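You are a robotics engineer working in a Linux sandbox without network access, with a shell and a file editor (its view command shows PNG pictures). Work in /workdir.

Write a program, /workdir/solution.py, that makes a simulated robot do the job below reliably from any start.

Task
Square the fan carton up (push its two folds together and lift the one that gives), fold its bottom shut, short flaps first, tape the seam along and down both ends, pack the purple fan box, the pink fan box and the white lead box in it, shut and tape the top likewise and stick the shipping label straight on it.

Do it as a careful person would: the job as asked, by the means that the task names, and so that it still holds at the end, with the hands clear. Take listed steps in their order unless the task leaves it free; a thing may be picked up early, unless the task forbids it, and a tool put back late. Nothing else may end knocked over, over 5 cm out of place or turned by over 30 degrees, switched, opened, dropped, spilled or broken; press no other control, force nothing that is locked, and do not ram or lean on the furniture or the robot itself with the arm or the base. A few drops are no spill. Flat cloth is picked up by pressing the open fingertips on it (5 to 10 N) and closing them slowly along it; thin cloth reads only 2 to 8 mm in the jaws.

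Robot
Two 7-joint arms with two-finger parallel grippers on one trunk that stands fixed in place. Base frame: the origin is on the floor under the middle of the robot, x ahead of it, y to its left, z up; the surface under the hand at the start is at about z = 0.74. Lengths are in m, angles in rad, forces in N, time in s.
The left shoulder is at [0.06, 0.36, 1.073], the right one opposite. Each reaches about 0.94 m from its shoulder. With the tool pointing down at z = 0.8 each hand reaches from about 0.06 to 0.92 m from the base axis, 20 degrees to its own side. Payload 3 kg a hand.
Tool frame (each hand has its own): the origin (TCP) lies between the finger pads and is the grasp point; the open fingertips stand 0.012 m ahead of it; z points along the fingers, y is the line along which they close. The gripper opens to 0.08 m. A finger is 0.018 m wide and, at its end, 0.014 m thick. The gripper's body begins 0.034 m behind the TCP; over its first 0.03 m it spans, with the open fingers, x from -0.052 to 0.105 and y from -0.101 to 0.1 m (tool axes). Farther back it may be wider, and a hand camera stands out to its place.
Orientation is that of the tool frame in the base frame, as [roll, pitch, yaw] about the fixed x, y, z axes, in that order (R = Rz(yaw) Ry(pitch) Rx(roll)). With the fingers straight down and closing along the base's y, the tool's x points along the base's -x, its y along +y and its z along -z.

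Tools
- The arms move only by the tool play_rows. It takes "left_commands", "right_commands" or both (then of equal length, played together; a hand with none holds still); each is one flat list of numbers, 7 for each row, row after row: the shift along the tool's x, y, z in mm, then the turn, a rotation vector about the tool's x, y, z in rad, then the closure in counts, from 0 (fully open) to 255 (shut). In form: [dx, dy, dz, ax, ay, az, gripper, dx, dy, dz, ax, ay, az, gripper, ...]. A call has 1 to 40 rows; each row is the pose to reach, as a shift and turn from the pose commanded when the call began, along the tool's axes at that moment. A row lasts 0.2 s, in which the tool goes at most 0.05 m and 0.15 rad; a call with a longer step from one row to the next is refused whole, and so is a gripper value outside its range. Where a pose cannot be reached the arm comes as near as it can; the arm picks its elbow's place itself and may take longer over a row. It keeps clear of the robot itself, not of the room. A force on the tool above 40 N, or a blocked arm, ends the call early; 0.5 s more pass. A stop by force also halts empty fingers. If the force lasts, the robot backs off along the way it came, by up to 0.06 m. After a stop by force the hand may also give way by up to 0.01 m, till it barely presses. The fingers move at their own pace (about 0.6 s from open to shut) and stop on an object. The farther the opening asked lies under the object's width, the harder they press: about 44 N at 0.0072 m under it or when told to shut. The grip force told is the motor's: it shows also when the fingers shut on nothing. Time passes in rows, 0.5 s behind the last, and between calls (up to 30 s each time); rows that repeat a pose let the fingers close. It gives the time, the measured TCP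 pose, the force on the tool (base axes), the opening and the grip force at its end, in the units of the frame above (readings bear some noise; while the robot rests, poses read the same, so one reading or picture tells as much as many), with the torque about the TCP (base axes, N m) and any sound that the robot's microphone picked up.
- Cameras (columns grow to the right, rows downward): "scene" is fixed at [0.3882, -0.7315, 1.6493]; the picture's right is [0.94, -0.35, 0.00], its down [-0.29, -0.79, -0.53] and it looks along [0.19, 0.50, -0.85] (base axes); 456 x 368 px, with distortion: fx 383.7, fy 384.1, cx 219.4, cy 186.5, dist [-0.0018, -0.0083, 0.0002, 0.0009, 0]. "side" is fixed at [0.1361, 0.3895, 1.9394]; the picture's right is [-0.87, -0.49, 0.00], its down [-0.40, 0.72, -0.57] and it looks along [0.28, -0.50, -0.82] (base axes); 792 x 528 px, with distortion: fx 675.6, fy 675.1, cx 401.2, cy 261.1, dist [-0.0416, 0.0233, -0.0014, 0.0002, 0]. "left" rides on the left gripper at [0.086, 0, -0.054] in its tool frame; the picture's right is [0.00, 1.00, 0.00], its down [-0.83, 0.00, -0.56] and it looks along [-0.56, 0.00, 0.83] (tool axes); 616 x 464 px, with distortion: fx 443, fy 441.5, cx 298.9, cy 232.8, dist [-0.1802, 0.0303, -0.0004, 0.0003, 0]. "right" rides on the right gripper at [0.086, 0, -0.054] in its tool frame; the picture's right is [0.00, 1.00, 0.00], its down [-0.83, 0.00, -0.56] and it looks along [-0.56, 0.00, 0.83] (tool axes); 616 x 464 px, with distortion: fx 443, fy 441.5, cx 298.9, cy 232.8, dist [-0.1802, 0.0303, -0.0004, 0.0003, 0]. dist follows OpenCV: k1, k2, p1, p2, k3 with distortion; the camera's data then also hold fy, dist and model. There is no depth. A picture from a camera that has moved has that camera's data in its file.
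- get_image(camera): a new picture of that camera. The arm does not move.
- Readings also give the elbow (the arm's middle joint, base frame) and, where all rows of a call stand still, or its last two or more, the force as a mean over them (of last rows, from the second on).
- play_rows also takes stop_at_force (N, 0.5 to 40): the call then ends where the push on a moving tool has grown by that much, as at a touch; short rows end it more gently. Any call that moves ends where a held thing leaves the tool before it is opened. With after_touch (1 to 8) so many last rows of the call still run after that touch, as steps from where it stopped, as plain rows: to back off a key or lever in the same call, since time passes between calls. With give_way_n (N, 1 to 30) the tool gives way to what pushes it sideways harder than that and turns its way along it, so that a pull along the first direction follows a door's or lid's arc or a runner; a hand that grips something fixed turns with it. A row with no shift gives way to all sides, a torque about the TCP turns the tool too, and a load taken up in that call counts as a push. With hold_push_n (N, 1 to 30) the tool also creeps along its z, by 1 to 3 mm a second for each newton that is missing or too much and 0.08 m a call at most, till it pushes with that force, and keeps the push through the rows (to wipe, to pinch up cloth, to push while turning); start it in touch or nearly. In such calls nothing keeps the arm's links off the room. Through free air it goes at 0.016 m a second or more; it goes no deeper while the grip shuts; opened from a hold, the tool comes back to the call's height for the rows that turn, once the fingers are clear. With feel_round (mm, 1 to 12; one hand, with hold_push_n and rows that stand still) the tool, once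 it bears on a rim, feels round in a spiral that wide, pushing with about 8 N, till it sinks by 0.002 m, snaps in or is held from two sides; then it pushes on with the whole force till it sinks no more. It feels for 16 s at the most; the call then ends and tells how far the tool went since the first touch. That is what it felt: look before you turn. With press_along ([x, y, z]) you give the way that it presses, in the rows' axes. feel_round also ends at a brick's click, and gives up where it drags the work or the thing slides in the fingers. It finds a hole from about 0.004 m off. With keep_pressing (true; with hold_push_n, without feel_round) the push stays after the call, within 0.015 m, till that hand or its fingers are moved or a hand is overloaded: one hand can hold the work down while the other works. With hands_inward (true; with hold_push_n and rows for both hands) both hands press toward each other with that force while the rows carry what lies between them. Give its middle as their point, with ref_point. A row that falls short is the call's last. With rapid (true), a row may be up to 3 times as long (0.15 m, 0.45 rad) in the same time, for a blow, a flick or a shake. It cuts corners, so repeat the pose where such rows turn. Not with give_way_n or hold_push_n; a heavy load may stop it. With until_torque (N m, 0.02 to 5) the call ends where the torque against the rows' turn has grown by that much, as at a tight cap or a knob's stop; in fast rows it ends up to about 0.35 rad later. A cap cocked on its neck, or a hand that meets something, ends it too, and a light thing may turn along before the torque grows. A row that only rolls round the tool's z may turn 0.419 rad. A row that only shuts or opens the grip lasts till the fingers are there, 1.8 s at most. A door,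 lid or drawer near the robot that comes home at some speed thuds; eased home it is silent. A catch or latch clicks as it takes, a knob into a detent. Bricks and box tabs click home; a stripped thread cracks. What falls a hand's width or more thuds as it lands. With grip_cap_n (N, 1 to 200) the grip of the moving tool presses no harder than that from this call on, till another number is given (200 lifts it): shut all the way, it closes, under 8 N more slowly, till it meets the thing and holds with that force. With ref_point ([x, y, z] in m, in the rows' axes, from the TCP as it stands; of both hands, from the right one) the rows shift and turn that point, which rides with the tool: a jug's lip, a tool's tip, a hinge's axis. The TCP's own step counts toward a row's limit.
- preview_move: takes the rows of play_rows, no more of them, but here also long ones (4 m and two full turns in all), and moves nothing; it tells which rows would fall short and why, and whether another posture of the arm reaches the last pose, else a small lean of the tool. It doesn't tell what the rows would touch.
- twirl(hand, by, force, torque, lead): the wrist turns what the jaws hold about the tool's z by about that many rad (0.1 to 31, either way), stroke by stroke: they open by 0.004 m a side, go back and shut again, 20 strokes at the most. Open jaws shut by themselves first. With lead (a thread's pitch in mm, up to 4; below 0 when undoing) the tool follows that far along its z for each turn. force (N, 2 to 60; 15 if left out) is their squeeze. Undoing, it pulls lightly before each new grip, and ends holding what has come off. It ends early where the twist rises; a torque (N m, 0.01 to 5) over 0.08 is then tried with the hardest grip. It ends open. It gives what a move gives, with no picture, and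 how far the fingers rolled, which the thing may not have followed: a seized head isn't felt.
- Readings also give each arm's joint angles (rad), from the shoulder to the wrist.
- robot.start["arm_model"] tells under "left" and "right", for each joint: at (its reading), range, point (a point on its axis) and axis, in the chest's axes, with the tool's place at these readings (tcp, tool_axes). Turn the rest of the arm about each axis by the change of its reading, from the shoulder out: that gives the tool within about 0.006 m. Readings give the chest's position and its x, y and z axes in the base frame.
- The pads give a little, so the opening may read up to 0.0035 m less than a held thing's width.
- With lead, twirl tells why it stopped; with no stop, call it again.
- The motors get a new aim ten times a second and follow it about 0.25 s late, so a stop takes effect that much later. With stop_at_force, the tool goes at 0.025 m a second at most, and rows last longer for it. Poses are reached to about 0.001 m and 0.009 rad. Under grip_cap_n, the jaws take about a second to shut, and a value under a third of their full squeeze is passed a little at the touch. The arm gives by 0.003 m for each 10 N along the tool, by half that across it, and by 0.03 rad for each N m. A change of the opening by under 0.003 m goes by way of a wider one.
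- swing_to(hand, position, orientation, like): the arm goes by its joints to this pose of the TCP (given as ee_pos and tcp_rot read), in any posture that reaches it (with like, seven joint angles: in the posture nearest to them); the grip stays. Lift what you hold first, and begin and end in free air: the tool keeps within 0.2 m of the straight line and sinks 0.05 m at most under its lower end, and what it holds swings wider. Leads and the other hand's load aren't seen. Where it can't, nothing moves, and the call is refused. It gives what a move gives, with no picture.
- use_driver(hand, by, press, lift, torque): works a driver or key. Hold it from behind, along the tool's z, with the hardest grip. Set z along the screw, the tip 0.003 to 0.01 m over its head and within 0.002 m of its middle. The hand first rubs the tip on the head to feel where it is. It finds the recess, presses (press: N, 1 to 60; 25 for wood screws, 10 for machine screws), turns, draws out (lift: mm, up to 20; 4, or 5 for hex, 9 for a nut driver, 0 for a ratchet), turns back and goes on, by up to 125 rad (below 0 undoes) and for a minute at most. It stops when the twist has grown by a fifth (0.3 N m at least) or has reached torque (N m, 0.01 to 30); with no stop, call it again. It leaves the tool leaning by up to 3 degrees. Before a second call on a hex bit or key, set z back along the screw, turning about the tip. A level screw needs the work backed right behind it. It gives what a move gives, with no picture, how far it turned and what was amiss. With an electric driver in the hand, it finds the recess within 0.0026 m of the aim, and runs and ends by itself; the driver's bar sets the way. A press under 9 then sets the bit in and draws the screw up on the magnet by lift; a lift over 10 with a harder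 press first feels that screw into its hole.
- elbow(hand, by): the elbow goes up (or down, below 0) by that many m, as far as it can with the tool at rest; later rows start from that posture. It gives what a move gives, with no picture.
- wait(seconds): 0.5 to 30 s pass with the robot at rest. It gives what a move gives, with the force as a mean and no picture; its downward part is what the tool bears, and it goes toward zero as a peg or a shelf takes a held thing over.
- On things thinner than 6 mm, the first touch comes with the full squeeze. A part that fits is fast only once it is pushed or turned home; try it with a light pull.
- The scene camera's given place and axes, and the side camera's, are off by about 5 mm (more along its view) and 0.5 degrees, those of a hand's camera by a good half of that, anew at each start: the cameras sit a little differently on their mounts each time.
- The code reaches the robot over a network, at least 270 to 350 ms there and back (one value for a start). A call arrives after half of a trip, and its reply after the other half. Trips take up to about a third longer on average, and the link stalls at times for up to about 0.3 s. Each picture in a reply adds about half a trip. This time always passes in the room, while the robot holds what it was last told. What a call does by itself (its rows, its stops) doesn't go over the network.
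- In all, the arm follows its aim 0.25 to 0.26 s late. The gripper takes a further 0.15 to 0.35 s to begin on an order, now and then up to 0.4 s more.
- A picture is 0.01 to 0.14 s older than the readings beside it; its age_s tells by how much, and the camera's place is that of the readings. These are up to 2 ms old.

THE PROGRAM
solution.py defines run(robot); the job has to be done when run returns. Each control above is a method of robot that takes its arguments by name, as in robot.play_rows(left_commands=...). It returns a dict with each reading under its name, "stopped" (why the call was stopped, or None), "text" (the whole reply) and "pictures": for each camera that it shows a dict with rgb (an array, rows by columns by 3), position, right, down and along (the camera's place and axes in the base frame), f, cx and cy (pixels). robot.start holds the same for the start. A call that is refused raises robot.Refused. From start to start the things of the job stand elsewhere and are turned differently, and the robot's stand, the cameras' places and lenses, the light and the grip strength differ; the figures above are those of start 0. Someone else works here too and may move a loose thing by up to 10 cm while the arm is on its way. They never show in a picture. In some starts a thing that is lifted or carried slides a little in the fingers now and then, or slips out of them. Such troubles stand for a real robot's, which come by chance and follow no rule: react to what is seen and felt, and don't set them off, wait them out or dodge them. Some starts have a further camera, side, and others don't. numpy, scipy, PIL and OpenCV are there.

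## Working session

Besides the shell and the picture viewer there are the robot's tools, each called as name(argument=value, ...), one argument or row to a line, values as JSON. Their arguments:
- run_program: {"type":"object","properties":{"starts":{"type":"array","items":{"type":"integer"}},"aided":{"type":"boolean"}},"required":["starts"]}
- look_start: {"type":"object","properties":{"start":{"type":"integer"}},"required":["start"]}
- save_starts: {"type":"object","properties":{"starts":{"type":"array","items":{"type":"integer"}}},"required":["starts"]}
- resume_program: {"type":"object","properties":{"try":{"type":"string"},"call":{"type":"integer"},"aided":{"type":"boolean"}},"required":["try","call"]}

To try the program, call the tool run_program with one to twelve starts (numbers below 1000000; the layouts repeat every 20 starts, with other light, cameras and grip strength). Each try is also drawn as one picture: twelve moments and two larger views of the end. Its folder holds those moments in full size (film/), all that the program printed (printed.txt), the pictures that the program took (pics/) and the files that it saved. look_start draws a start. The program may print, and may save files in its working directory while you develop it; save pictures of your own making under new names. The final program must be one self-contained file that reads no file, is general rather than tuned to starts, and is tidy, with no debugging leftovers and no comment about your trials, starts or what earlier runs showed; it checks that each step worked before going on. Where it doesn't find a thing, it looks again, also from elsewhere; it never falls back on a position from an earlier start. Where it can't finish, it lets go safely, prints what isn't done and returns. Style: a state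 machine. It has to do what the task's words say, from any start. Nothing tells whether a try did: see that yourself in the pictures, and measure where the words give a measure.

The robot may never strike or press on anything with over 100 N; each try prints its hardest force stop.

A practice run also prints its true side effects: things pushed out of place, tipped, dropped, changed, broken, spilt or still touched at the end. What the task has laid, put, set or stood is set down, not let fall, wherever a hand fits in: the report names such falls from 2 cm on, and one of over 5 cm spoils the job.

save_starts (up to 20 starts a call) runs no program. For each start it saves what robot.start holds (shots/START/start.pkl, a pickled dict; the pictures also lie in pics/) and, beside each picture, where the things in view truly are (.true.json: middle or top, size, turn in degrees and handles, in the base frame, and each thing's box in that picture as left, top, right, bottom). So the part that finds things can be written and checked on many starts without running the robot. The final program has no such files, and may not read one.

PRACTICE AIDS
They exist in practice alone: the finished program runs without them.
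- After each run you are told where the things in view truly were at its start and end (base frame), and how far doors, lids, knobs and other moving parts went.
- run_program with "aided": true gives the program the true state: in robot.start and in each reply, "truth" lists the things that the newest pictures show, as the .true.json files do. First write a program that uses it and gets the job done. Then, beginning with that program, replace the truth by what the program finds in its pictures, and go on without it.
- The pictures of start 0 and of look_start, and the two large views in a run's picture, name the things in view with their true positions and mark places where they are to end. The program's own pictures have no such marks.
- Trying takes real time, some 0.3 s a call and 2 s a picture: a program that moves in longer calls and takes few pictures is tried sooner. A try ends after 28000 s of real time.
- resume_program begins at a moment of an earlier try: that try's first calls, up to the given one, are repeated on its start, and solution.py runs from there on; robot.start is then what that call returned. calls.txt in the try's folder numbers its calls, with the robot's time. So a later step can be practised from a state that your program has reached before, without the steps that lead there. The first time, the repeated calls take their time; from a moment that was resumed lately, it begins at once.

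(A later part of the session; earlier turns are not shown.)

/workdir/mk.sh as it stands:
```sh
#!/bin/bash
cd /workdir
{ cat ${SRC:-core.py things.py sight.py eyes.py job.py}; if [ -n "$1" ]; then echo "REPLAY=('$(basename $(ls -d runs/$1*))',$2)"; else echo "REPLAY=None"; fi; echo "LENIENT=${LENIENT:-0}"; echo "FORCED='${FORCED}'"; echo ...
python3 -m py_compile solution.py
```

```bash
cd /workdir && sed -n 450,884p job.py
```

```text
        out = OUTER_LENGTH + ROLLER
        stages = ((-out - 0.010, 0.04, TOP_LEAN), (-out - 0.010, -TAPE_DOWN, FIRST_LEAN), (-out, 0, TOP_LEAN),
                  (-0.03, ROLLER, TOP_LEAN), (OUTER_LENGTH, ROLLER, -30), (out, -0.012, end_lean), (out, -TAPE_DOWN, end_lean),
                  (out + 0.02, -0.045, CUT_LEAN), (out + 0.025, -0.02, -30), (out + 0.03, 0.06, -10))
        return [self.gun_aloft(), *(self.gun_pose(*stage) for stage in stages), self.gun_aloft()]

    def feel_wall(self, along, up, lean):
        """Bring the roller from this place against an end wall. Tells where along the seam it then is."""
        hands = self.hands
        inward = -np.sign(along) * self.carton.end
        hands.move(right=self.gun_pose(along, up, lean), speed=0.06, spin=0.3, dwell=3)
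        lever = np.cross(self.carton.point(along, 0, LID + up) - hands.aim['right'][:3, 3], -inward)
        idle, stiffness = hands.torque('right'), GRIP_STIFFNESS / (lever @ lever)

        def push():
            """The torque tells a small push best; but there is none if the roller sticks."""
            return max((hands.torque('right') - idle) @ lever / (lever @ lever), -hands.force('right') @ inward - 2)

        gone = hands.bear(2, 0.028, push, stiffness, right=inward)
        return along - np.sign(along) * (gone - 2 / stiffness)

    def roll_on_wall(self, along, *stages):
        """Roll through these heights and leans, with the wrist twisted as if the wall were so much farther inward.

        The jaws give beyond some torque, which keeps the push even.
        """
        for up, lean, beyond in stages:
            tool = self.gun_pose(along - np.sign(along) * 0.002, up, lean)
            lever = np.cross(self.carton.point(along, 0, LID + up) - tool[:3, 3], -np.sign(along) * self.carton.end)
            self.hands.move(right=turned(tool, lever, np.degrees(beyond / norm(lever)), tool[:3, 3]), speed=0.025, spin=0.2, dwell=2)

    def rips(self):
        """How often the tape has been heard coming off the roll, once in every 3 cm, since it last snapped."""
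        return ' '.join(self.hands.heard).split('snap')[-1].count('rip')

    def start_tape(self):
        """Stick the tape's end on the far wall and roll it up to the edge."""
        hands = self.hands
        self.gun_grip = GUN_GRIP
        self.end_lean = min(END_LEANS, key=lambda lean: hands.plan(right=self.tape_path(lean))['right'][2] + lean / 12)
        path = self.tape_path(self.end_lean)
        hands.go_home('right')
        hands.move(right=path[0], speed=0.1, spin=0.4)
        hands.prepare(right=path)
        hands.move(right=path[1], dwell=2)
        pivot = handle_pivot(self.handle_widths, self.eyes.handle_widths())
        require(abs(pivot) < 8, 'the tape gun has slid in the fingers')
        self.gun_grip = GUN_GRIP @ pose(turn=rotation(Y, -pivot * (pivot > 1.1)))
        if self.holding_down:
            hands.bear(13, 0.012, left=-Z)
        hands.move(right=self.tape_path(self.end_lean)[1:3], speed=0.08, dwell=3)
        self.weight = hands.force('right')[2]
        for firmness in (1, 1.4, 1.8):
            hands.heard.clear()
            wall = self.feel_wall(-OUTER_LENGTH - ROLLER - 0.008, -TAPE_DOWN, FIRST_LEAN)
            self.roll_on_wall(wall, (-TAPE_DOWN, FIRST_LEAN, 0.007 * firmness), (-0.034, -10, 0.009 * firmness),
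                              (-0.012, TOP_LEAN, 0.011 * firmness))
            if self.rips() > 1:
                break
            hands.move(right=self.gun_pose(wall - 0.012, -0.012, TOP_LEAN), speed=0.04)
        require(self.rips(), 'the tape did not take')
        c = self.carton
        self.carton = Carton(*c.point(wall + OUTER_LENGTH + ROLLER, 0, 0)[:2], c.direction, c.corner, c.rim)
        return self.run_tape

    def run_tape(self):
        """Roll the tape along the seam; half way, the left hand steps aside."""
        hands = self.hands

        def roll(depth, *stages):
            for along, lean in stages:
                hands.move(right=self.gun_pose(along, ROLLER - depth, lean), speed=0.04, spin=0.3, dwell=2)
                depth += hands.bear(8, 0.025, lambda: hands.force('right')[2] - self.weight, right=-Z)
            return depth

        hands.move(right=[self.gun_pose(-OUTER_LENGTH - ROLLER + 0.007, 0, TOP_LEAN),
                          self.gun_pose(-OUTER_LENGTH - ROLLER + 0.010, 0.012, TOP_LEAN)], speed=0.03)
        sunk = roll(0, (-OUTER_LENGTH + 0.008, TOP_LEAN), (-0.07, TOP_LEAN), (-0.03, TOP_LEAN))
        require(self.rips() > 3, 'the tape did not follow the seam')
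        if self.holding_down:
            aside = self.holds()[-1]
            hands.move(left=[shifted(hands.aim['left'], Z * 0.03), shifted(aside, Z * 0.03), shifted(aside, Z * 0.005)], dwell=2)
            hands.bear(14, 0.017, left=-Z)
        roll(sunk, (0.05, -18), (OUTER_LENGTH - 0.008, -28))
        return self.end_tape

    def end_tape(self):
        """Roll the tape down the near wall and cut it."""
        hands, lean = self.hands, self.end_lean
        off_wall = OUTER_LENGTH + ROLLER + 0.007
        hands.move(right=[self.gun_pose(OUTER_LENGTH + 0.014, 0.011, -38), self.gun_pose(off_wall, -0.003, lean)], speed=0.03, spin=0.3)
        hands.heard.clear()
        for firmness in (1, 1.4, 1.8):
            wall = self.feel_wall(off_wall, -0.012, lean)
            self.roll_on_wall(wall, (-0.012, lean, 0.006 * firmness), (-0.032, lean, 0.008 * firmness), (-TAPE_DOWN, lean, 0.01 * firmness))
            if self.rips() > 1:
                break
            hands.move(right=self.gun_pose(off_wall, -TAPE_DOWN, lean), speed=0.04)
        self.roll_on_wall(wall, (-TAPE_DOWN, CUT_LEAN, 0.004))
        hands.move(right=self.tape_path(lean)[-4:-1], speed=0.06, spin=0.4)
        require('snap' in hands.heard, 'the tape was not cut')
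        if self.holding_down:
            hands.move(left=[shifted(hands.aim['left'], Z * 0.04), self.holds()[0]])
            self.holding_down = False
        hands.park('left')
        return self.return_gun

    def return_gun(self):
        self.put_gun(self.gun_home)
        return self.check_tape

    def recover_gun(self):
        """Find the gun wherever it has got to, and lay it in its place again."""
        attitude = self.eyes.gun_attitude()
        if attitude != 'upright':
            {'on edge': self.topple_gun, 'overturned': self.flip_gun}[attitude]()
            return self.recover_gun
        if not self.holding_down and not alike(self.eyes.places['gun'], self.gun_home, 0.03, 15):
            self.take_gun()
            self.put_gun(self.gun_home)
        return self.check_tape

    def topple_gun(self):
        """Tip the gun off its edge, by the top of its roll."""
        place = self.eyes.places['handle']
        turn = axes(-Z, heading(180 + wrap(place[2], 180)))
        stroke = [pose(placed((HANDLE_TO_ROLL, aside, up), lying(place)), turn, (0, 0, TIP))
                  for aside, up in ((-0.09, 0.16), (-0.09, 0.092), (0.025, 0.1), (0.025, 0.18))]
        self.hands.opening['right'] = 0
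        self.hands.prepare(right=stroke)
        require(not self.hands.move(right=stroke[1], speed=0.025, stop_at_force=6), 'no room beside the tape gun')
        self.hands.move(right=stroke[2:], speed=0.06)

    def flip_gun(self):
        """Raise the gun by the end of its handle till it hangs in the fingers, turn it round, and lay it down again."""
        hands, goal = self.hands, (np.clip(self.gun_home[0] - 0.074, 0.445, 0.585), self.gun_home[1] - 0.112, 45)

        def raised(place, height, angle, lean, camera):
            """The hand on the handle's end, which lay at this height before the gun was raised on its nose."""
            back = -heading(place[2])
            nose, tail = placed([(GUN_NOSE, 0, 0), (GUN_TAIL + 0.017, 0, height)] + X * HANDLE_TO_ROLL, lying(place))
            return pose(nose + rotation(np.cross(back, Z), angle) @ (tail - nose), leaning(back, lean, camera * back))

        def lifting(place):
            pinch, slanted = raised(place, 0.02, 0, -15, 1), raised(place, 0.02, 45, 0, 1)
            return {'right': [shifted(pinch, Z * 0.27), shifted(pinch, Z * 0.1), pinch, slanted, shifted(slanted, Z * 0.11)]}

        lay = [raised(goal, 0.03, angle, 0.42 * angle, -1) for angle in (88, 70, 55, 40, 25, 12, 4)]
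        lay[:1] = shifted(lay[0], Z * 0.05), shifted(lay[0], Z * 0.012)
        hands.opening['right'] = 0.056
        pinch, *lift = self.close_in('handle', lifting)['right'][2:]
        hands.move(right=pinch, speed=0.06)
        hands.grip(right=0, squeeze=14)
        require(hands.holds('right', HANDLE_WIDTH), 'the tape gun was missed')
        self.eyes.places['gun'] = self.gun_home
        hands.move(right=lift, speed=0.08)
        hands.prepare(right=lay)
        hands.move(right=lay[1:], speed=0.06)
        hands.touch(4, right=-Z * 0.025)
        hands.grip(right=0.052)
        hands.shift(right=Z * 0.1)

    def check_tape(self):
        if self.holding_down:
            return self.fetch_gun
        self.find_carton(self.carton, SHUT)
        if not self.eyes.taped(self.carton):
            return self.fetch_gun
        self.to_do.pop(0)
        return self.turn_over if self.to_pack else self.face_feeder

    # ----- turning over -----

    def carry_clamped(self, goal, holds):
        """Clamp the shut carton, take it through these holds (middle, direction, roll, pitch) and set it down at the goal."""
        hands = self.hands
        approach = [clamping(*holds[0], up, 0.015) for up in (0.13, 0)]
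        carried = [clamping(*hold, 0, -0.004) for hold in holds[:-1]] + [clamping(*holds[-1], 0.008, -0.004)]
        released = [clamping(*holds[-1], up, gap) for up, gap in ((0, 0.012), (0.03, 0.03), (0.16, 0.05))]

        hands.opening.update(left=WIDE_OPEN, right=WIDE_OPEN)
        hands.prepare(**together(approach, carried, released))
        hands.move(**together(approach), speed=0.12)
        hands.move(*carried[0], speed=0.025, dwell=2)
        across = heading(holds[0][1] + 90)
        require((hands.force('right') - hands.force('left')) @ across > 6, 'the carton is not clamped')
        self.put_down = self.lower_carton
        hands.move(**together(carried), speed=0.07, spin=0.45)
        hands.touch(3, left=-Z * 0.016, right=-Z * 0.016)
        self.put_down, self.carton = None, goal
        hands.move(**together(released), speed=0.08)

    def line_up(self):
        """Take the shut carton, as it stands, to a free place in line with the table; over the boxes, if it is empty."""
        c, lift = self.carton, 0.09 if self.to_pack else 0
        goal = Carton(*self.packing_place().place, c.rim)
        way = [(c, 0), *((c.towards(goal, share), lift) for share in np.linspace(0, 1, 7)), (goal, 0)]
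        self.carry_clamped(goal, [(on.point(0, 0, up - CLAMP_HEIGHT), on.direction, 0, 80) for on, up in way])
        self.find_carton(goal, SHUT)

    def turn_over(self):
        if self.carton.direction > ASKEW:
            self.line_up()
        c, goal = self.carton, self.packing_place()
        start, end = c.point(0, 0, CLAMP_HEIGHT - WALL), goal.point(0, 0, -CLAMP_HEIGHT)
        aloft = np.array([*end[:2], TABLE + 0.225])
        lifted = [(start + (aloft - start) * [s, s, 1], c.direction + (goal.direction - c.direction) * s, 0, 45 * (1 - s * s))
                  for s in np.linspace(0, 1, 11)]
        rolled = [(aloft, goal.direction, roll, 0) for roll in np.linspace(0, -180, 13)[1:]]
        lowered = [(aloft + (end - aloft) * s, goal.direction, -180, 31 * min(1, 2 * s)) for s in np.linspace(0, 1, 7)[1:]]
        self.carry_clamped(goal, [(start, c.direction, 0, 45), *lifted, *rolled, *lowered])
        return self.check_turned

    def check_turned(self):
        upright = self.carton.rim == RIM_UPRIGHT
        self.find_carton(self.carton, OPEN if upright else SHUT)
        return self.pack if upright else self.turn_over

    # ----- packing -----

    def packing(self, name, place, flip, camera):
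        """The stages of putting a box in the carton, across it, with the camera to the left (-1) or right (1).

        The hand only fits in the middle. From there a fan box is shoved towards its end: by rolling the open hand,
        then with shut fingers behind it, and at last by opening them.
        """
        c, towards = self.carton, BOX_END[name]
        length, width, height = BOXES[name]
        grip = height - (0.022 if towards else 0.011)
        hold = (min(0.02, length / 5), 0, TIP)
        floor, tallest = CARD / 2 - WALL, BOXES['pink'][2]
        pick = pose(lying(place)[:3, 3] + Z * grip, axes(-Z, heading(place[2] + flip)), hold)

        def carried(along, up):
            return pose(c.point(along * towards, 0, up), axes(-Z, camera * c.side), hold)

        def inside(along, up, roll, pad=0):
            """The fingertips, or the pad this far behind their middle, over the boxes' tops; the wrist rolled back."""
            turn = rotation(np.cross(c.end, Z), towards * roll) @ leaning(-camera * c.side, 10, camera * c.side)
            behind = -towards * np.sign(turn[:, 1] @ c.end) * pad
            return pose(c.point(along * towards, 0, floor + tallest + up), turn, (0, behind, TIP))

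        over, rest = carried(0, FLAP + 0.025 + grip), floor + max(grip, tallest - 0.043)
        stages = dict(reach=[pick @ pose((0.07, 0, -0.25)), shifted(pick, Z * 0.055)],
                      pick=[pick],
                      carry=[shifted(pick, Z * (over[2, 3] - pick[2, 3])), over],
                      lower=[carried(0, rest + 0.02)])
        if towards:
            pad = width / 2 + 0.005
            stages.update(shove=[inside(-pad, -0.016, 0, pad), inside(0.011, -0.013, 19, pad), inside(0.007, 0.012, 17, pad),
                                 inside(0, 0.014, 0)],
                          behind=[inside(-0.019, 0.008, -10)],
                          push=[inside(-0.019, -0.016, -10), inside(0.011, -0.016, 0)],
                          leave=[inside(0, -0.010, 0), carried(0, floor + tallest + 0.03), over])
        else:
            stages.update(leave=[over])
        return stages

    def pack(self):
        hands, name = self.hands, self.to_pack[0]
        width = BOXES[name][1]

        def put_back():
            if hands.gap(hand) > width / 2:
                high, above = stages['carry'][hand][0], stages['reach'][hand][-1]
                hands.move(**{hand: [shifted(hands.aim[hand], Z * (high - hands.aim[hand])[2, 3]), high, above]}, speed=0.1)
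                hands.touch(3, **{hand: -Z * 0.06})

        def path_of(place, flip, camera):
            require(self.packers(self.carton, name) or not packers, 'the %s box is no longer within easy reach' % name)
            return chain(self.packing(name, place, flip, camera))

        if not self.packers(self.carton, name):
            self.carry_carton(self.packing_place())
        packers = self.packers(self.carton, name)
        ways = product(packers or HANDS, (0, 180), (-1, 1))
        hand, flip, camera = min(ways, key=lambda way: hands.strain(way[0], path_of(self.eyes.places[name], *way[1:])))
        hands.park(other(hand))
        hands.opening[hand] = width + 0.02
        self.close_in(name, lambda place: {hand: path_of(place, flip, camera)})
        stages = {key: {hand: stage} for key, stage in self.packing(name, self.eyes.places[name], flip, camera).items()}
        hands.move(**stages['pick'], speed=0.025, stop_at_force=8)
        hands.grip(**{hand: 0}, squeeze=BOX_SQUEEZE)
        require(hands.holds(hand, width), 'the %s box was missed' % name)
        self.put_down = put_back
        hands.move(**stages['carry'], speed=0.15)
        require(not hands.move(**stages['lower'], speed=0.025, stop_at_force=8), 'the %s box does not go in' % name)
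        hands.touch(3, **{hand: -Z * (0.028 if BOX_END[name] else 0.022)})
        self.put_down = None
        hands.grip(**{hand: width + 0.01})
        if BOX_END[name]:
            hands.move(**stages['shove'], speed=0.03, spin=0.3)
            hands.grip(**{hand: 0})
            hands.move(**stages['behind'], speed=0.04, dwell=2)
            require(not hands.touch(4, **{hand: -Z * 0.024}), 'the %s box was not shoved aside' % name)
            hands.move(**stages['push'], speed=0.03, spin=0.3)
            hands.grip(**{hand: 0.04})
            hands.grip(**{hand: 0.072})
            hands.grip(**{hand: 0.03})
        hands.move(**stages['leave'], speed=0.1)
        return self.check_box

    def check_box(self):
        name = self.to_pack[0]
        self.find_carton(self.carton)
        if self.eyes.inside(self.carton, name, BOX_END[name]):
            self.to_pack.pop(0)
            self.to_do.pop(0)
        return self.pack if self.to_pack else self.square

    # ----- labelling -----

    def face_feeder(self):
        """Move the carton where it is out of the way to the label, and where both hands have room at its near end."""
        if self.carton.direction > ASKEW or self.carton.room(self.label_way()) < 0.02:
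            self.line_up()
        return self.label

    def label_way(self):
        return rim_points([LABEL_WAY], self.eyes.places['label'])

    def labelling(self, place, skew):
        """The stages in which the left hand peels the label off by its free end and lays it on a long flap, far end first."""
        c, free_end = self.carton, heading(place[2])

        def pinching(point, behind, pitch):
            """The fingertips on this point of a label that slopes down ahead, at an angle of `skew` to its length."""
            in_line = axes(-behind * cos(pitch) - Z * sin(pitch), np.cross(behind, Z))
            return pose(point, in_line @ rotation(Y, skew), (0, 0, TIP))

        def laying(angle, pitch, up=0):
            return pinching(c.point(-0.049 + 0.096 * cos(angle), -LABEL_OFFSET, LID + 0.096 * sin(angle) + up), c.end, pitch)

        pinch = pinching(lying(place)[:3, 3] + free_end * (LABEL_LENGTH / 2 - 0.015) + Z * (FEEDER_HEIGHT + 0.003), free_end, 36)
        laid = laying(19, 46)
        return dict(reach=[shifted(pinch @ pose(-Z * 0.10), Z * 0.13), shifted(pinch, free_end * 0.04 + Z * 0.05)],
                    pinch=[shifted(pinch, free_end * 0.035), pinch],
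                    peel=[shifted(pinch, Z * 0.105 - free_end * 0.037), shifted(pinch, Z * 0.17 - free_end * 0.02)],
                    carry=[laying(49, 36, 0.07), laying(49, 36, 0.01)],
                    lay=[laying(49, 36, 0.002), laying(40, 38), laying(30, 42), laid],
                    leave=[shifted(laid, c.end * 0.045), shifted(laid, c.end * 0.045 + Z * 0.04 - c.side * 0.04),
                           shifted(laid, Z * 0.08 - c.side * 0.15)])

    def dabs(self):
        """The right hand on its way to the label, and then over each spot at which it presses that down."""
        c = self.carton
        away = unit(c.side * 1.4 - c.end)
        spots = [fingertip_on(c.point(along, -LABEL_OFFSET, LID + 0.008), Z, leaning(away, 26, away))
                 for along in np.linspace(-0.044, 0.046, 6)]
        return [shifted(spots[0], c.side * 0.12 + Z * 0.06), *spots]

    def dab(self, above):
        self.hands.move(right=above, speed=0.08)
        require(self.hands.touch(6, right=-Z * 0.018), 'the lid was not felt')
        self.hands.bear(12, 0.008, right=-Z)

    def label(self):
        """Lay the label on the carton; the right hand pins its far end while the left one comes off the glue."""
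        hands, eyes, dabs = self.hands, self.eyes, self.dabs()
        hands.opening.update(left=0.032, right=0)
        skew = min((0, 15, 30), key=lambda skew: hands.strain('left', chain(self.labelling(eyes.places['label'], skew))) + skew / 100)
        hands.park('right')
        self.close_in('label', lambda place: {'left': chain(self.labelling(place, skew))}, clear_of=dabs[1:])
        stages = self.labelling(eyes.places['label'], skew)
        hands.move(left=stages['pinch'], speed=0.05)
        hands.grip(left=0.010)
        hands.shift(left=Z * 0.010, speed=0.04)
        hands.grip(left=0)
        hands.move(left=stages['peel'], speed=0.04)
        hands.go_home('right')
        hands.move(left=stages['carry'], speed=0.12)
        hands.move(left=stages['lay'], speed=0.03)
        hands.prepare(right=dabs)
        self.dab(dabs[1])
        hands.grip(left=0.024)
        hands.move(left=stages['leave'], speed=0.04)
        hands.go_home('left')
        hands.move(right=[dabs[1], dabs[0]], speed=0.08)
        return self.press_label

    def press_label(self):
        hands, dabs = self.hands, self.dabs()
        hands.opening['right'] = 0
        hands.prepare(right=dabs)
        for above in dabs[1:]:
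            self.dab(above)
            hands.move(right=above, speed=0.04)
        hands.shift(right=Z * 0.08)
        return self.check_label

    def check_label(self):
        self.find_carton(self.carton, SHUT)
        askew = self.eyes.label_on(self.carton, -LABEL_OFFSET)
        if askew is None:
            return self.face_feeder
        self.to_do = ['straighten the label'] if abs(askew) > 8 else []
        return None

    # ----- after a failure -----

    def let_go(self):
        """Set down what is carried, and take the hands up and away; but not one that keeps the flaps shut."""
        hands = self.hands
        free = ['right'] if self.holding_down else HANDS
        hands.settle(*free)
        if self.put_down:
            self.put_down()
        self.put_down, hands.arms['right'].overhang = None, CAMERA
        hands.grip(**{hand: min(hands.gap(hand) + 0.016, WIDE_OPEN) for hand in free})
        hands.retreat(*free)


def attempt(action):
    """What the action returns, and whether it ran to its end."""
    try:
        return action(), True
    except Exception as trouble:
        print('  %s failed: %s' % (action.__name__, trouble))
        return None, False


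def run(robot):
    job = Job(robot)
    state, entered = job.survey, Counter()
    while state and entered[state, job.to_do[0]] < TRIES:
        print(state.__name__)
        entered[state, job.to_do[0]] += 1
        following, worked = attempt(state)
        if not worked and any(attempt(job.let_go)[1] for _ in range(TRIES)):
            following = getattr(job, AFTER_FAILURE.get(state.__name__, state.__name__))
        state = following
    if job.to_do:
        job.holding_down = False
        attempt(job.let_go)
    print('Not done: %s.' % '; '.join(job.to_do) if job.to_do else 'All done.')
```

```bash
cd /workdir && cat things.py eyes.py exp_drop.py
```

```text
# ---------------------------------------------------------------------------
# The things of the job. The place of one that lies on the table is (x, y, bearing).
# ---------------------------------------------------------------------------

TABLE = 0.74
LENGTH, WIDTH = 0.24, 0.20      # of the carton's panels
HALF_LENGTH, HALF_WIDTH = 0.1218, 0.1018    # from its middle to the middle of the card
CARD = 0.0035
OUTER_LENGTH, OUTER_WIDTH = HALF_LENGTH + CARD / 2, HALF_WIDTH + CARD / 2
WALL, FLAP = 0.094, 0.10        # between the short flaps' hinges; from hinge to tip
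RIM_UPSIDE_DOWN, RIM_UPRIGHT = 0.198, 0.0998    # height of the short flaps' hinges
LONG_HINGE = 0.004              # the long flaps' hinges, over those of the short ones
LID = LONG_HINGE + CARD / 2     # the face of the shut long flaps, likewise
FLAT_HALF = (LENGTH + WIDTH) / 2
# How far the near, far, left and right flap are folded in; those that were let go half way have sprung back.
OPEN, SHUT, SPRUNG = (0, 0, 0, 0), (), [(88, 88, 40, 0), (88, 88, 40, 40)]

ROLL, ROLLER = 0.055, 0.0135    # radii of the gun's roll of tape and of its roller
ROLLER_FROM_ROLL = np.array([0.107, -0.060, 0.029])     # from under the roll's middle, as the gun lies
GUN_GRIP = pose((-0.178, 0.033, 0), np.diag([-1.0, 1, -1]))     # the tool, in the roller's frame
HANDLE_WIDTH = 0.022
GRIP_STIFFNESS = 25             # N m for each radian that the gun is twisted in the jaws
HANDLE_END = (0.119, 0, 0)      # in the tool's frame
GUN_NOSE, GUN_TAIL = 0.121, -0.19   # from the roll's middle

BOXES = {'purple': (0.178, 0.054, 0.076), 'pink': (0.178, 0.054, 0.076), 'white': (0.10, 0.04, 0.04)}
LABEL_LENGTH, LABEL_WIDTH, FEEDER_HEIGHT = 0.114, 0.092, 0.075


def cuboid(low, high):
    return np.array([(x, y, z) for z in (low[2], high[2]) for x in (low[0], high[0]) for y in (low[1], high[1])])


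def block(length, width, top, foot=0):
    return cuboid((-length / 2, -width / 2, foot), (length / 2, width / 2, top))


def disc(radius, height):
    return np.array([heading(angle) * radius + Z * height for angle in range(0, 360, 15)])


def lying(place):
    return pose((place[0], place[1], TABLE), axes(Z, heading(place[2])))


def alike(place, another, distance, angle):
    return norm((place - another) / [distance, distance, angle]) < 1


HANDLE = cuboid((GUN_TAIL, -0.038, 0.016), (-0.059, -0.016, 0.044))
BARE_HANDLE = block(0.118, 0.023, 0.033, 0.005)     # what shows of it when the gun lies wrongly
HANDLE_TO_ROLL = 0.131          # from the middle of that
# The convex parts with which each thing takes up room on the table; the label's is its feeder.
BULK = {'gun': [HANDLE, disc(ROLL, 0), cuboid((0, -0.074, 0), (GUN_NOSE, -0.03, 0))],
        'label': [cuboid((-0.086, -0.06, 0), (0.057, 0.06, 0))],
        **{name: [block(*size)] for name, size in BOXES.items()}}
LABEL_WAY = cuboid((0.05, -0.05, 0), (0.22, 0.035, 0))     # what the hand needs ahead of the feeder


def rim_points(parts, place):
    """Points every few millimetres round the footprints of these parts."""
    points = []
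    for part in parts:
        ring = cv2.convexHull(placed(part, lying(place))[:, :2].astype(np.float32))[:, 0]
        points += [np.linspace(a, b, int(norm(b - a) / 0.005) + 2) for a, b in zip(ring, np.roll(ring, -1, axis=0))]
    return np.vstack(points)


class Carton:
    """A standing carton. `end` points along the seam towards the robot, `side` across it to the right."""

    def __init__(self, x, y, direction, corner, rim):
        self.place, self.rim = np.array([x, y, direction, corner]), rim
        self.middle, self.direction, self.corner = np.array([x, y, TABLE]), direction, corner
        self.end, self.side = heading(direction), heading(direction + corner)

    def point(self, along, across, up):
        """A point by its distances from the middle of the rim."""
        return self.middle + along * self.end + across * self.side + (self.rim + up) * Z

    def towards(self, goal, share):
        """The carton on its way to another place."""
        return Carton(*(self.place + (goal.place - self.place) * share), goal.rim)

    def walls(self):
        return np.array([self.point(*corner) for corner in block(2 * OUTER_LENGTH, 2 * OUTER_WIDTH, LID, -self.rim)])

    def flaps(self, angles):
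        """The near, far, left and right flap, each folded in by its angle."""
        near, far, left, right = angles
        short = [[self.point(sign * (HALF_LENGTH - r * sin(angle)), across, r * cos(angle))
                  for r in (0, FLAP) for across in (-WIDTH / 2, WIDTH / 2)] for sign, angle in ((1, near), (-1, far))]
        long = [[self.point(along, sign * (HALF_WIDTH - r * sin(angle)), LONG_HINGE + r * cos(angle))
                 for r in (0, FLAP) for along in (-LENGTH / 2, LENGTH / 2)] for sign, angle in ((-1, left), (1, right))]
        return list(np.array(short + long))

    def room(self, points, spots=None):
        """How far the nearest of these points is from its footprint, or from the area between spots (along, across)."""
        corners = self.walls() if spots is None else np.array([self.point(*spot, 0) for spot in spots])
        ring = cv2.convexHull(corners[:, :2].astype(np.float32))
        return min(-cv2.pointPolygonTest(ring, (float(x), float(y)), True) for x, y in points)


# For each thing: the middle of the search, from the table's edge; and how far that reaches and sweeps.
WHERE_TO_LOOK = {'flat': ((0.18, -0.28, -90), (0.15, 0.3), 40), 'gun': ((0.25, -0.58, 0), (0.2, 0.3), 60),
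                 'label': ((0.32, 0.08, 180), (0.15, 0.3), 60), **dict.fromkeys(BOXES, ((0.18, 0.12, 180), (0.2, 0.4), 90))}


class Eyes:
    """Finds things with the hands' cameras, and remembers where they were last seen."""

    def __init__(self, robot, hands):
        self.robot, self.hands = robot, hands
        self.grey, self.places, self.edge, self.latest = {}, {}, None, []
        self.mounts = {hand: Mount() for hand in HANDS}

    def shoot(self, *hands):
        pictures = []
        for hand in hands:
            data = self.robot.get_image(camera=hand)['pictures'][hand]
            if hand not in self.grey:
                self.grey[hand] = table_tone(data['rgb'])
            picture = Picture(data, self.mounts[hand], self.grey[hand], self.hands.gap(hand))
            if len(picture.mount.views) < 7:
                picture.mount.learn(picture)
            pictures.append(picture)
        self.latest = pictures
        return pictures

    def look(self, **poses):
        self.hands.prepare(**{hand: [p] for hand, p in poses.items()})
        return self.shoot(*poses)

    def lookout(self, hand, target, side, height, tilt):
        """A pose for looking at a point from about this bearing, drawn in towards the shoulder as far as need be."""
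        offset = heading(side) * height * np.tan(np.radians(tilt))
        reach = (target + offset - self.hands.arms[hand].shoulder) * [1, 1, 0]
        offset -= reach * max(0, 1 - 0.46 / norm(reach))
        return watching(target, unit(offset), height, np.degrees(np.arctan2(norm(offset), height)))

    def spot(self, name, pictures, guess, reach, sweep, least=0.62):
        """Tells whether the pictures show the thing round the guess, and notes its place."""
        place, sureness = SHAPES[name].find(pictures, guess, reach, sweep)
        if sureness > max(least, 0.78 * (name == 'white')):
            self.places[name] = place
            return True
        return False

    def survey(self):
        """Find the table's edge and everything that the job needs."""
        self.places.clear()
        for ahead, aside, height in ((0.53, 0, 0.72), (0.62, 0.07, 0.62), (0.46, -0.07, 0.66)):
            pictures = self.look(left=watching(np.array([ahead, aside + 0.14, TABLE]), -X, height, 10),
                                 right=watching(np.array([ahead, aside - 0.42, TABLE]), -X, height, 10))
            aslant = self.look(left=watching(np.array([ahead + 0.03, 0.10, TABLE]), heading(100), 0.55, 22),
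                               right=watching(np.array([ahead + 0.05, -0.32, TABLE]), heading(265), 0.55, 20))
            self.edge = self.edge or table_edge(pictures)
            for views, (name, ((x, y, direction), reach, sweep)) in product((pictures, aslant), WHERE_TO_LOOK.items()):
                if self.edge and name not in self.places:
                    self.spot(name, views, (self.edge + x, y, direction), reach, sweep)
            if len(self.places) == len(WHERE_TO_LOOK):
                return
        raise Trouble('not found: %s' % ', '.join(set(WHERE_TO_LOOK) - set(self.places)))

    def search(self, hand, last, *names):
        """Look round a place for any of these things, from one side after another. Tells which was found."""
        for side in (180, 130, 230):
            pictures = self.look(**{hand: self.lookout(hand, lying(last)[:3, 3], side, 0.62, 14)})
            for name in names:
                if self.spot(name, pictures, last, 0.28, 180 if name == 'gun' else 90):
                    return name
        raise Trouble('not found: %s' % names[0])

    def gun_attitude(self):
        """Find the gun, and tell how it lies. Unless it is upright, only the roll tells its handle's ends apart."""
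        def tape(place, start, end):
            return self.latest[0].share('tape', placed(np.linspace(start, end, 24) + X * HANDLE_TO_ROLL, lying(place)))

        if self.search('right', self.places['gun'], 'gun', 'handle') == 'gun':
            return 'upright'
        ends = self.places['handle'], self.places['handle'] + Z * 180
        self.places['handle'] = max(ends, key=lambda end: tape(end, (0, -0.085, 0.05), (0, 0.03, 0.05)))
        return 'on edge' if tape(self.places['handle'], (-0.03, 0, 0.07), (0.03, 0, 0.07)) > 0.4 else 'overturned'

    def unmoved(self, name, pictures):
        last = self.places[name]
        place, seen = SHAPES[name].fit(pictures, last, (0.012, 0.008, 0.005))
        return seen > 0.45 and alike(place, last, 0.008, 3)

    def views(self, carton, height, hands=HANDS):
        """Sets of pictures of the standing carton, each from other sides."""
        for turn, up in ((0, height), (20, 0.52), (-20, 0.52)):
            sides = {'left': 125 + turn, 'right': 265 + turn}
            yield self.look(**{hand: self.lookout(hand, carton.point(0, 0, 0), sides[hand], up, 29) for hand in hands})

    def carton(self, guess, *states):
        """The standing carton, measured near where it should be, and which of these states its flaps are in; or None."""
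        for pictures in self.views(guess, 0.42 if states == (SHUT,) else 0.48):
            fits = [(*Shape.carton(guess.rim, flaps is SHUT).find(pictures, [*guess.place, *flaps], 0.12, 30), flaps) for flaps in states]
            place, sureness, flaps = max(fits, key=lambda fit: fit[1])
            if sureness > 0.62:
                return Carton(*place[:4], guess.rim), flaps
        return None, None

    def seam(self, guess):
        """The carton, measured by its seam, while the left hand holds it shut."""
        for pictures in self.views(guess, 0.42, ['right']):
            place, sureness = Shape.carton(guess.rim, True).find(pictures, guess.place, 0.05, 15)
            found = sureness > 0.5 and seam_of(pictures[0], Carton(*place, guess.rim))
            if found:
                return found
        raise Trouble('the flaps are not shut')

    def handle_widths(self):
        """How wide the gun's handle looks in the right hand, at a few places along it."""
        picture, = self.shoot('right')
        grid = np.dstack(np.broadcast_arrays(np.linspace(0.058, 0.075, 9)[:, None], np.arange(-0.018, 0.018, 0.0001), -0.015))
        return (picture.sample(picture.likeness('red'), placed(grid, self.hands.measured('right'))) > 0.5).sum(1)

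    def taped(self, carton):
        """Tells whether tape runs along the seam in the latest pictures, and down both ends."""
        seam = carton.point(np.linspace(-0.115, 0.115, 24)[:, None], 0, LID)
        found = [np.any([picture.tape_on(seam, carton.side) for picture in self.latest], axis=0)]
        self.hands.park('left')
        for sign, beyond, height in ((1, 0.12, 0.5), (-1, 0.075, 0.38)):
            wall = carton.point(sign * OUTER_LENGTH, 0, LID - np.linspace(0.010, 0.034, 7)[:, None])
            offset, height = sign * carton.end * beyond + carton.side * 0.14, TABLE + height - wall[3, 2]
            view = watching(wall[3], unit(offset), height, np.degrees(np.arctan2(norm(offset), height)))
            picture, = self.look(right=turned(view, Y, 12 * sign, placed(LENS, view)))
            found.append(picture.tape_on(wall, carton.side))
        return min(map(np.mean, found)) > 0.8

    def inside(self, carton, name, end):
        """Tells whether the latest pictures show this box in the carton, at its far end (-1), middle (0) or near end (1)."""
        length, width, height = BOXES[name]
        top = [carton.point(end * (LENGTH - width) / 2 + along * width, across * length, height - WALL)
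               for along in np.linspace(-0.4, 0.4, 9) for across in np.linspace(-0.45, 0.45, 19)]
        return min(picture.share('card', top) for picture in self.latest) < 0.75

    def label_on(self, carton, across):
        """How far askew the label is on the shut carton in the latest pictures; or None if it is not there."""
        height = carton.rim + LID
        shape = Shape.rigid('white', block(LABEL_LENGTH, LABEL_WIDTH, height + 0.0001, height))
        place, sureness = shape.find(self.latest, (*carton.point(0, across, 0)[:2], carton.direction), 0.05, 30)
        return place[2] - carton.direction if sureness > 0.62 else None
def experiment(robot):
    job=Job(robot); hands=job.hands; job.survey(); job.carton=job.station(RIM_UPRIGHT); hands.park('left')
    def overturn():
        g=job.eyes.places['gun']; job.eyes.places['handle']=np.array([*placed((-.125,-.027,0),lying(g))[:2],g[2]]); job.flip_gun()
    def rolled(angle):
        def rolling():
            job.take_gun(); _,above,grip=job.gun_path(job.gun_home)['right']; along=heading(job.gun_home[2])
            p=turned(shifted(grip,Z*.085+heading(job.gun_home[2]+90)*.03),along,angle,grip[:3,3]+Z*.085)
            hands.prepare(right=[shifted(p,Z*.08),p,p@pose(-Z*.07)]); hands.move(right=p,speed=.08); job.put_down=None
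            hands.grip(right=.06); hands.move(right=p@pose(-Z*.07),speed=.06); hands.wait(1)
        return rolling
    for make in (overturn,rolled(62),rolled(50)):
        print('---',make.__name__); attempt(make); attempt(job.let_go)
        for _ in range(4):
            r,ok=attempt(job.recover_gun); t=robot.truth.get('red tape gun',{}); print('>',t.get('centre'),t.get('yaw'),t.get('tilt'))
            if not ok: attempt(job.let_go)
            if r==job.check_tape: break
        else: break
```

```bash
cd /workdir && ./mk.sh && ls runs | tail -8 && for d in runs/054_*; do echo == $d; cat $d/printed.txt | cut -c1-220; done; cat trace.py
```

```text
053_start27
053_start29
053_start38
053_start6
054_start14
054_start17
054_start6
054_start9
== runs/054_start14
#15 --- overturn
#28   overturn failed: a move was cut short: stopped in row 31 (right hand): the force on the tool passed its limit at 54 N (the readings are from after the stop); the commanded pose is now the measured one
#40    gun_attitude on edge
#45   recover_gun failed: a move was cut short: stopped in row 6 (right hand): the force on the tool passed its limit at 40 N (the readings are from after the stop); the commanded pose is now the measured one
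#45 > [0.633, -0.806, 0.794] 176.0 122
#61   recover_gun failed: not found: gun
#61 > [0.633, -0.806, 0.794] 176.0 123
#77   recover_gun failed: not found: gun
#77 > [0.633, -0.806, 0.794] 176.0 123
#93   recover_gun failed: not found: gun
#93 > [0.633, -0.806, 0.794] 176.0 123
== runs/054_start17
#15 --- overturn
#48   recover_gun failed: not found: gun
#48 > [0.458, -0.774, 0.752] -166.0 27
#64   recover_gun failed: not found: gun
#64 > [0.458, -0.774, 0.752] -166.0 27
#80   recover_gun failed: not found: gun
#80 > [0.458, -0.774, 0.752] -166.0 27
#96   recover_gun failed: not found: gun
#96 > [0.458, -0.774, 0.752] -166.0 27
== runs/054_start6
#15 --- overturn
#40    gun_attitude overturned
#53   recover_gun failed: a move was cut short: stopped in row 27 (right hand): the force on the tool passed its limit at 53 N (the readings are from after the stop); the commanded pose is now the measured one
#53 > [0.597, -0.6, 0.862] -36.0 84
#61    gun_attitude upright
#77   recover_gun failed: not found: gun
#77 > [0.488, -0.521, 0.791] -35.0 90
#85    gun_attitude on edge
#90 > [0.548, -0.419, 0.773] -25.0 174
#94    gun_attitude upright
#110   recover_gun failed: not found: gun
#110 > [0.548, -0.419, 0.773] -25.0 174
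== runs/054_start9
#15 --- overturn
#28   overturn failed: a move was cut short: stopped in row 38 (right hand): the force on the tool passed its limit at 40 N (the readings are from after the stop); the commanded pose is now the measured one
#36    gun_attitude upright
#47   recover_gun failed: a move was cut short: out of reach
#47 > [0.553, -0.8, 0.848] -152.0 2
#50   let_go failed: a move was cut short: out of reach
#62   recover_gun failed: not found: gun
#62 > [0.413, -0.767, 1.286] -17.0 17
#80    gun_attitude upright
#80 > [0.603, -0.702, 0.769] -3.0 0
#80 --- rolling
#93   rolling failed: a move was cut short: stopped in row 13 (right hand): the arm was blocked; the commanded pose is now the measured one
#94   let_go failed: a move was cut short: stopped in row 1 (right hand): the arm was blocked (hand on something outside); the commanded pose is now the measured one
#95   recover_gun failed: a move was cut short: out of reach
#95 > [0.521, -0.324, 1.298] -2.0 62
#113    gun_attitude upright
#113 > [0.603, -0.702, 0.769] -3.0 0
#113 --- rolling
#126   rolling failed: a move was cut short: stopped in row 13 (right hand): the arm was blocked; the commanded pose is now the measured one
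#144    gun_attitude upright
#144 > [0.602, -0.702, 0.769] -3.0 0
"""trace.py RUN [from to] [q]"""
import sys,glob,pickle,re,numpy as np
def load(run):
    d=glob.glob('/workdir/runs/%s*'%run)[0]; f=open(d+'/log.pkl','rb'); out=[]
    while True:
        try: n,kw,r=pickle.load(f)
        except EOFError: return d,out
        out.append((n,kw,pickle.loads(r)))
if __name__=='__main__':
    d,L=load(sys.argv[1]); src=open(d+'/solution.py').read().split('\n'); a=[int(x) for x in sys.argv[2:] if x.lstrip('-').isdigit()]; a=(a+[0,10**6][len(a):]); T={}; last=''
    if a[0]<0: a[0]+=len(L)
    for i,(n,kw,r) in enumerate(L):
        if isinstance(r,dict):
            for t in r.get('truth',[]): T[t['name']]=t
        if not a[0]<=i<=a[1] or n=='start': continue
        w=kw.get('where',[]); line=src[w[0][1]-1].strip().replace('hands.','').replace('self.','')[:34] if w else ''
        if isinstance(r,str): print(i,n,line,'REFUSED',r); continue
        if n=='get_image':
            if 'p' in sys.argv[2:]: print(i,'pic',kw['camera'])
            continue
        o='%d %s%s|'%(i,'' if n=='play_rows' else n[:5]+' ',line)
        for h in('left','right'):
            if h+'_commands' in kw or kw.get('hand')==h or np.linalg.norm(r[h+'_force'])>2.5:
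                o+=' %s F%s g%.0f'%(h[0].upper(),','.join('%.0f'%x for x in r[h+'_force']),r[h+'_finger_gap']*1000)
                if 'x' in sys.argv[2:]: o+=' '+','.join('%.0f'%(x*1000) for x in r[h+'_ee_pos'])
                if 'q' in sys.argv[2:]: o+=' q'+','.join('%.1f'%x for x in r[h+'_joint angles'])
                if 'm' in sys.argv[2:]: o+=' M'+','.join('%.2f'%x for x in r[h+'_moment'])
        s=' '.join(''.join(w[0] for w in k.split()[2:])+'=%.0f'%t['now'] for k,t in sorted(T.items()) if abs(t.get('now',0))>2.5 and 'back wall' not in k and 'right wall' not in k)
        if 'fan carton' in T: c=T['fan carton']; s+=' c%s/%d/%d'%(','.join('%.0f'%(x*1000) for x in c['centre']),c['yaw'],c['tilt'])
        if s!=last: o+=' | '+s; last=s
        ex=[l for l in r['text'].split('\n') if not l.startswith(('t:','left_','right_','chest','left joints','right joints','stops so far','head'))]
        print(o,' '.join('TOUCH' if 'as much as was asked' in l else '!!'+l[:170] for l in ex))
```

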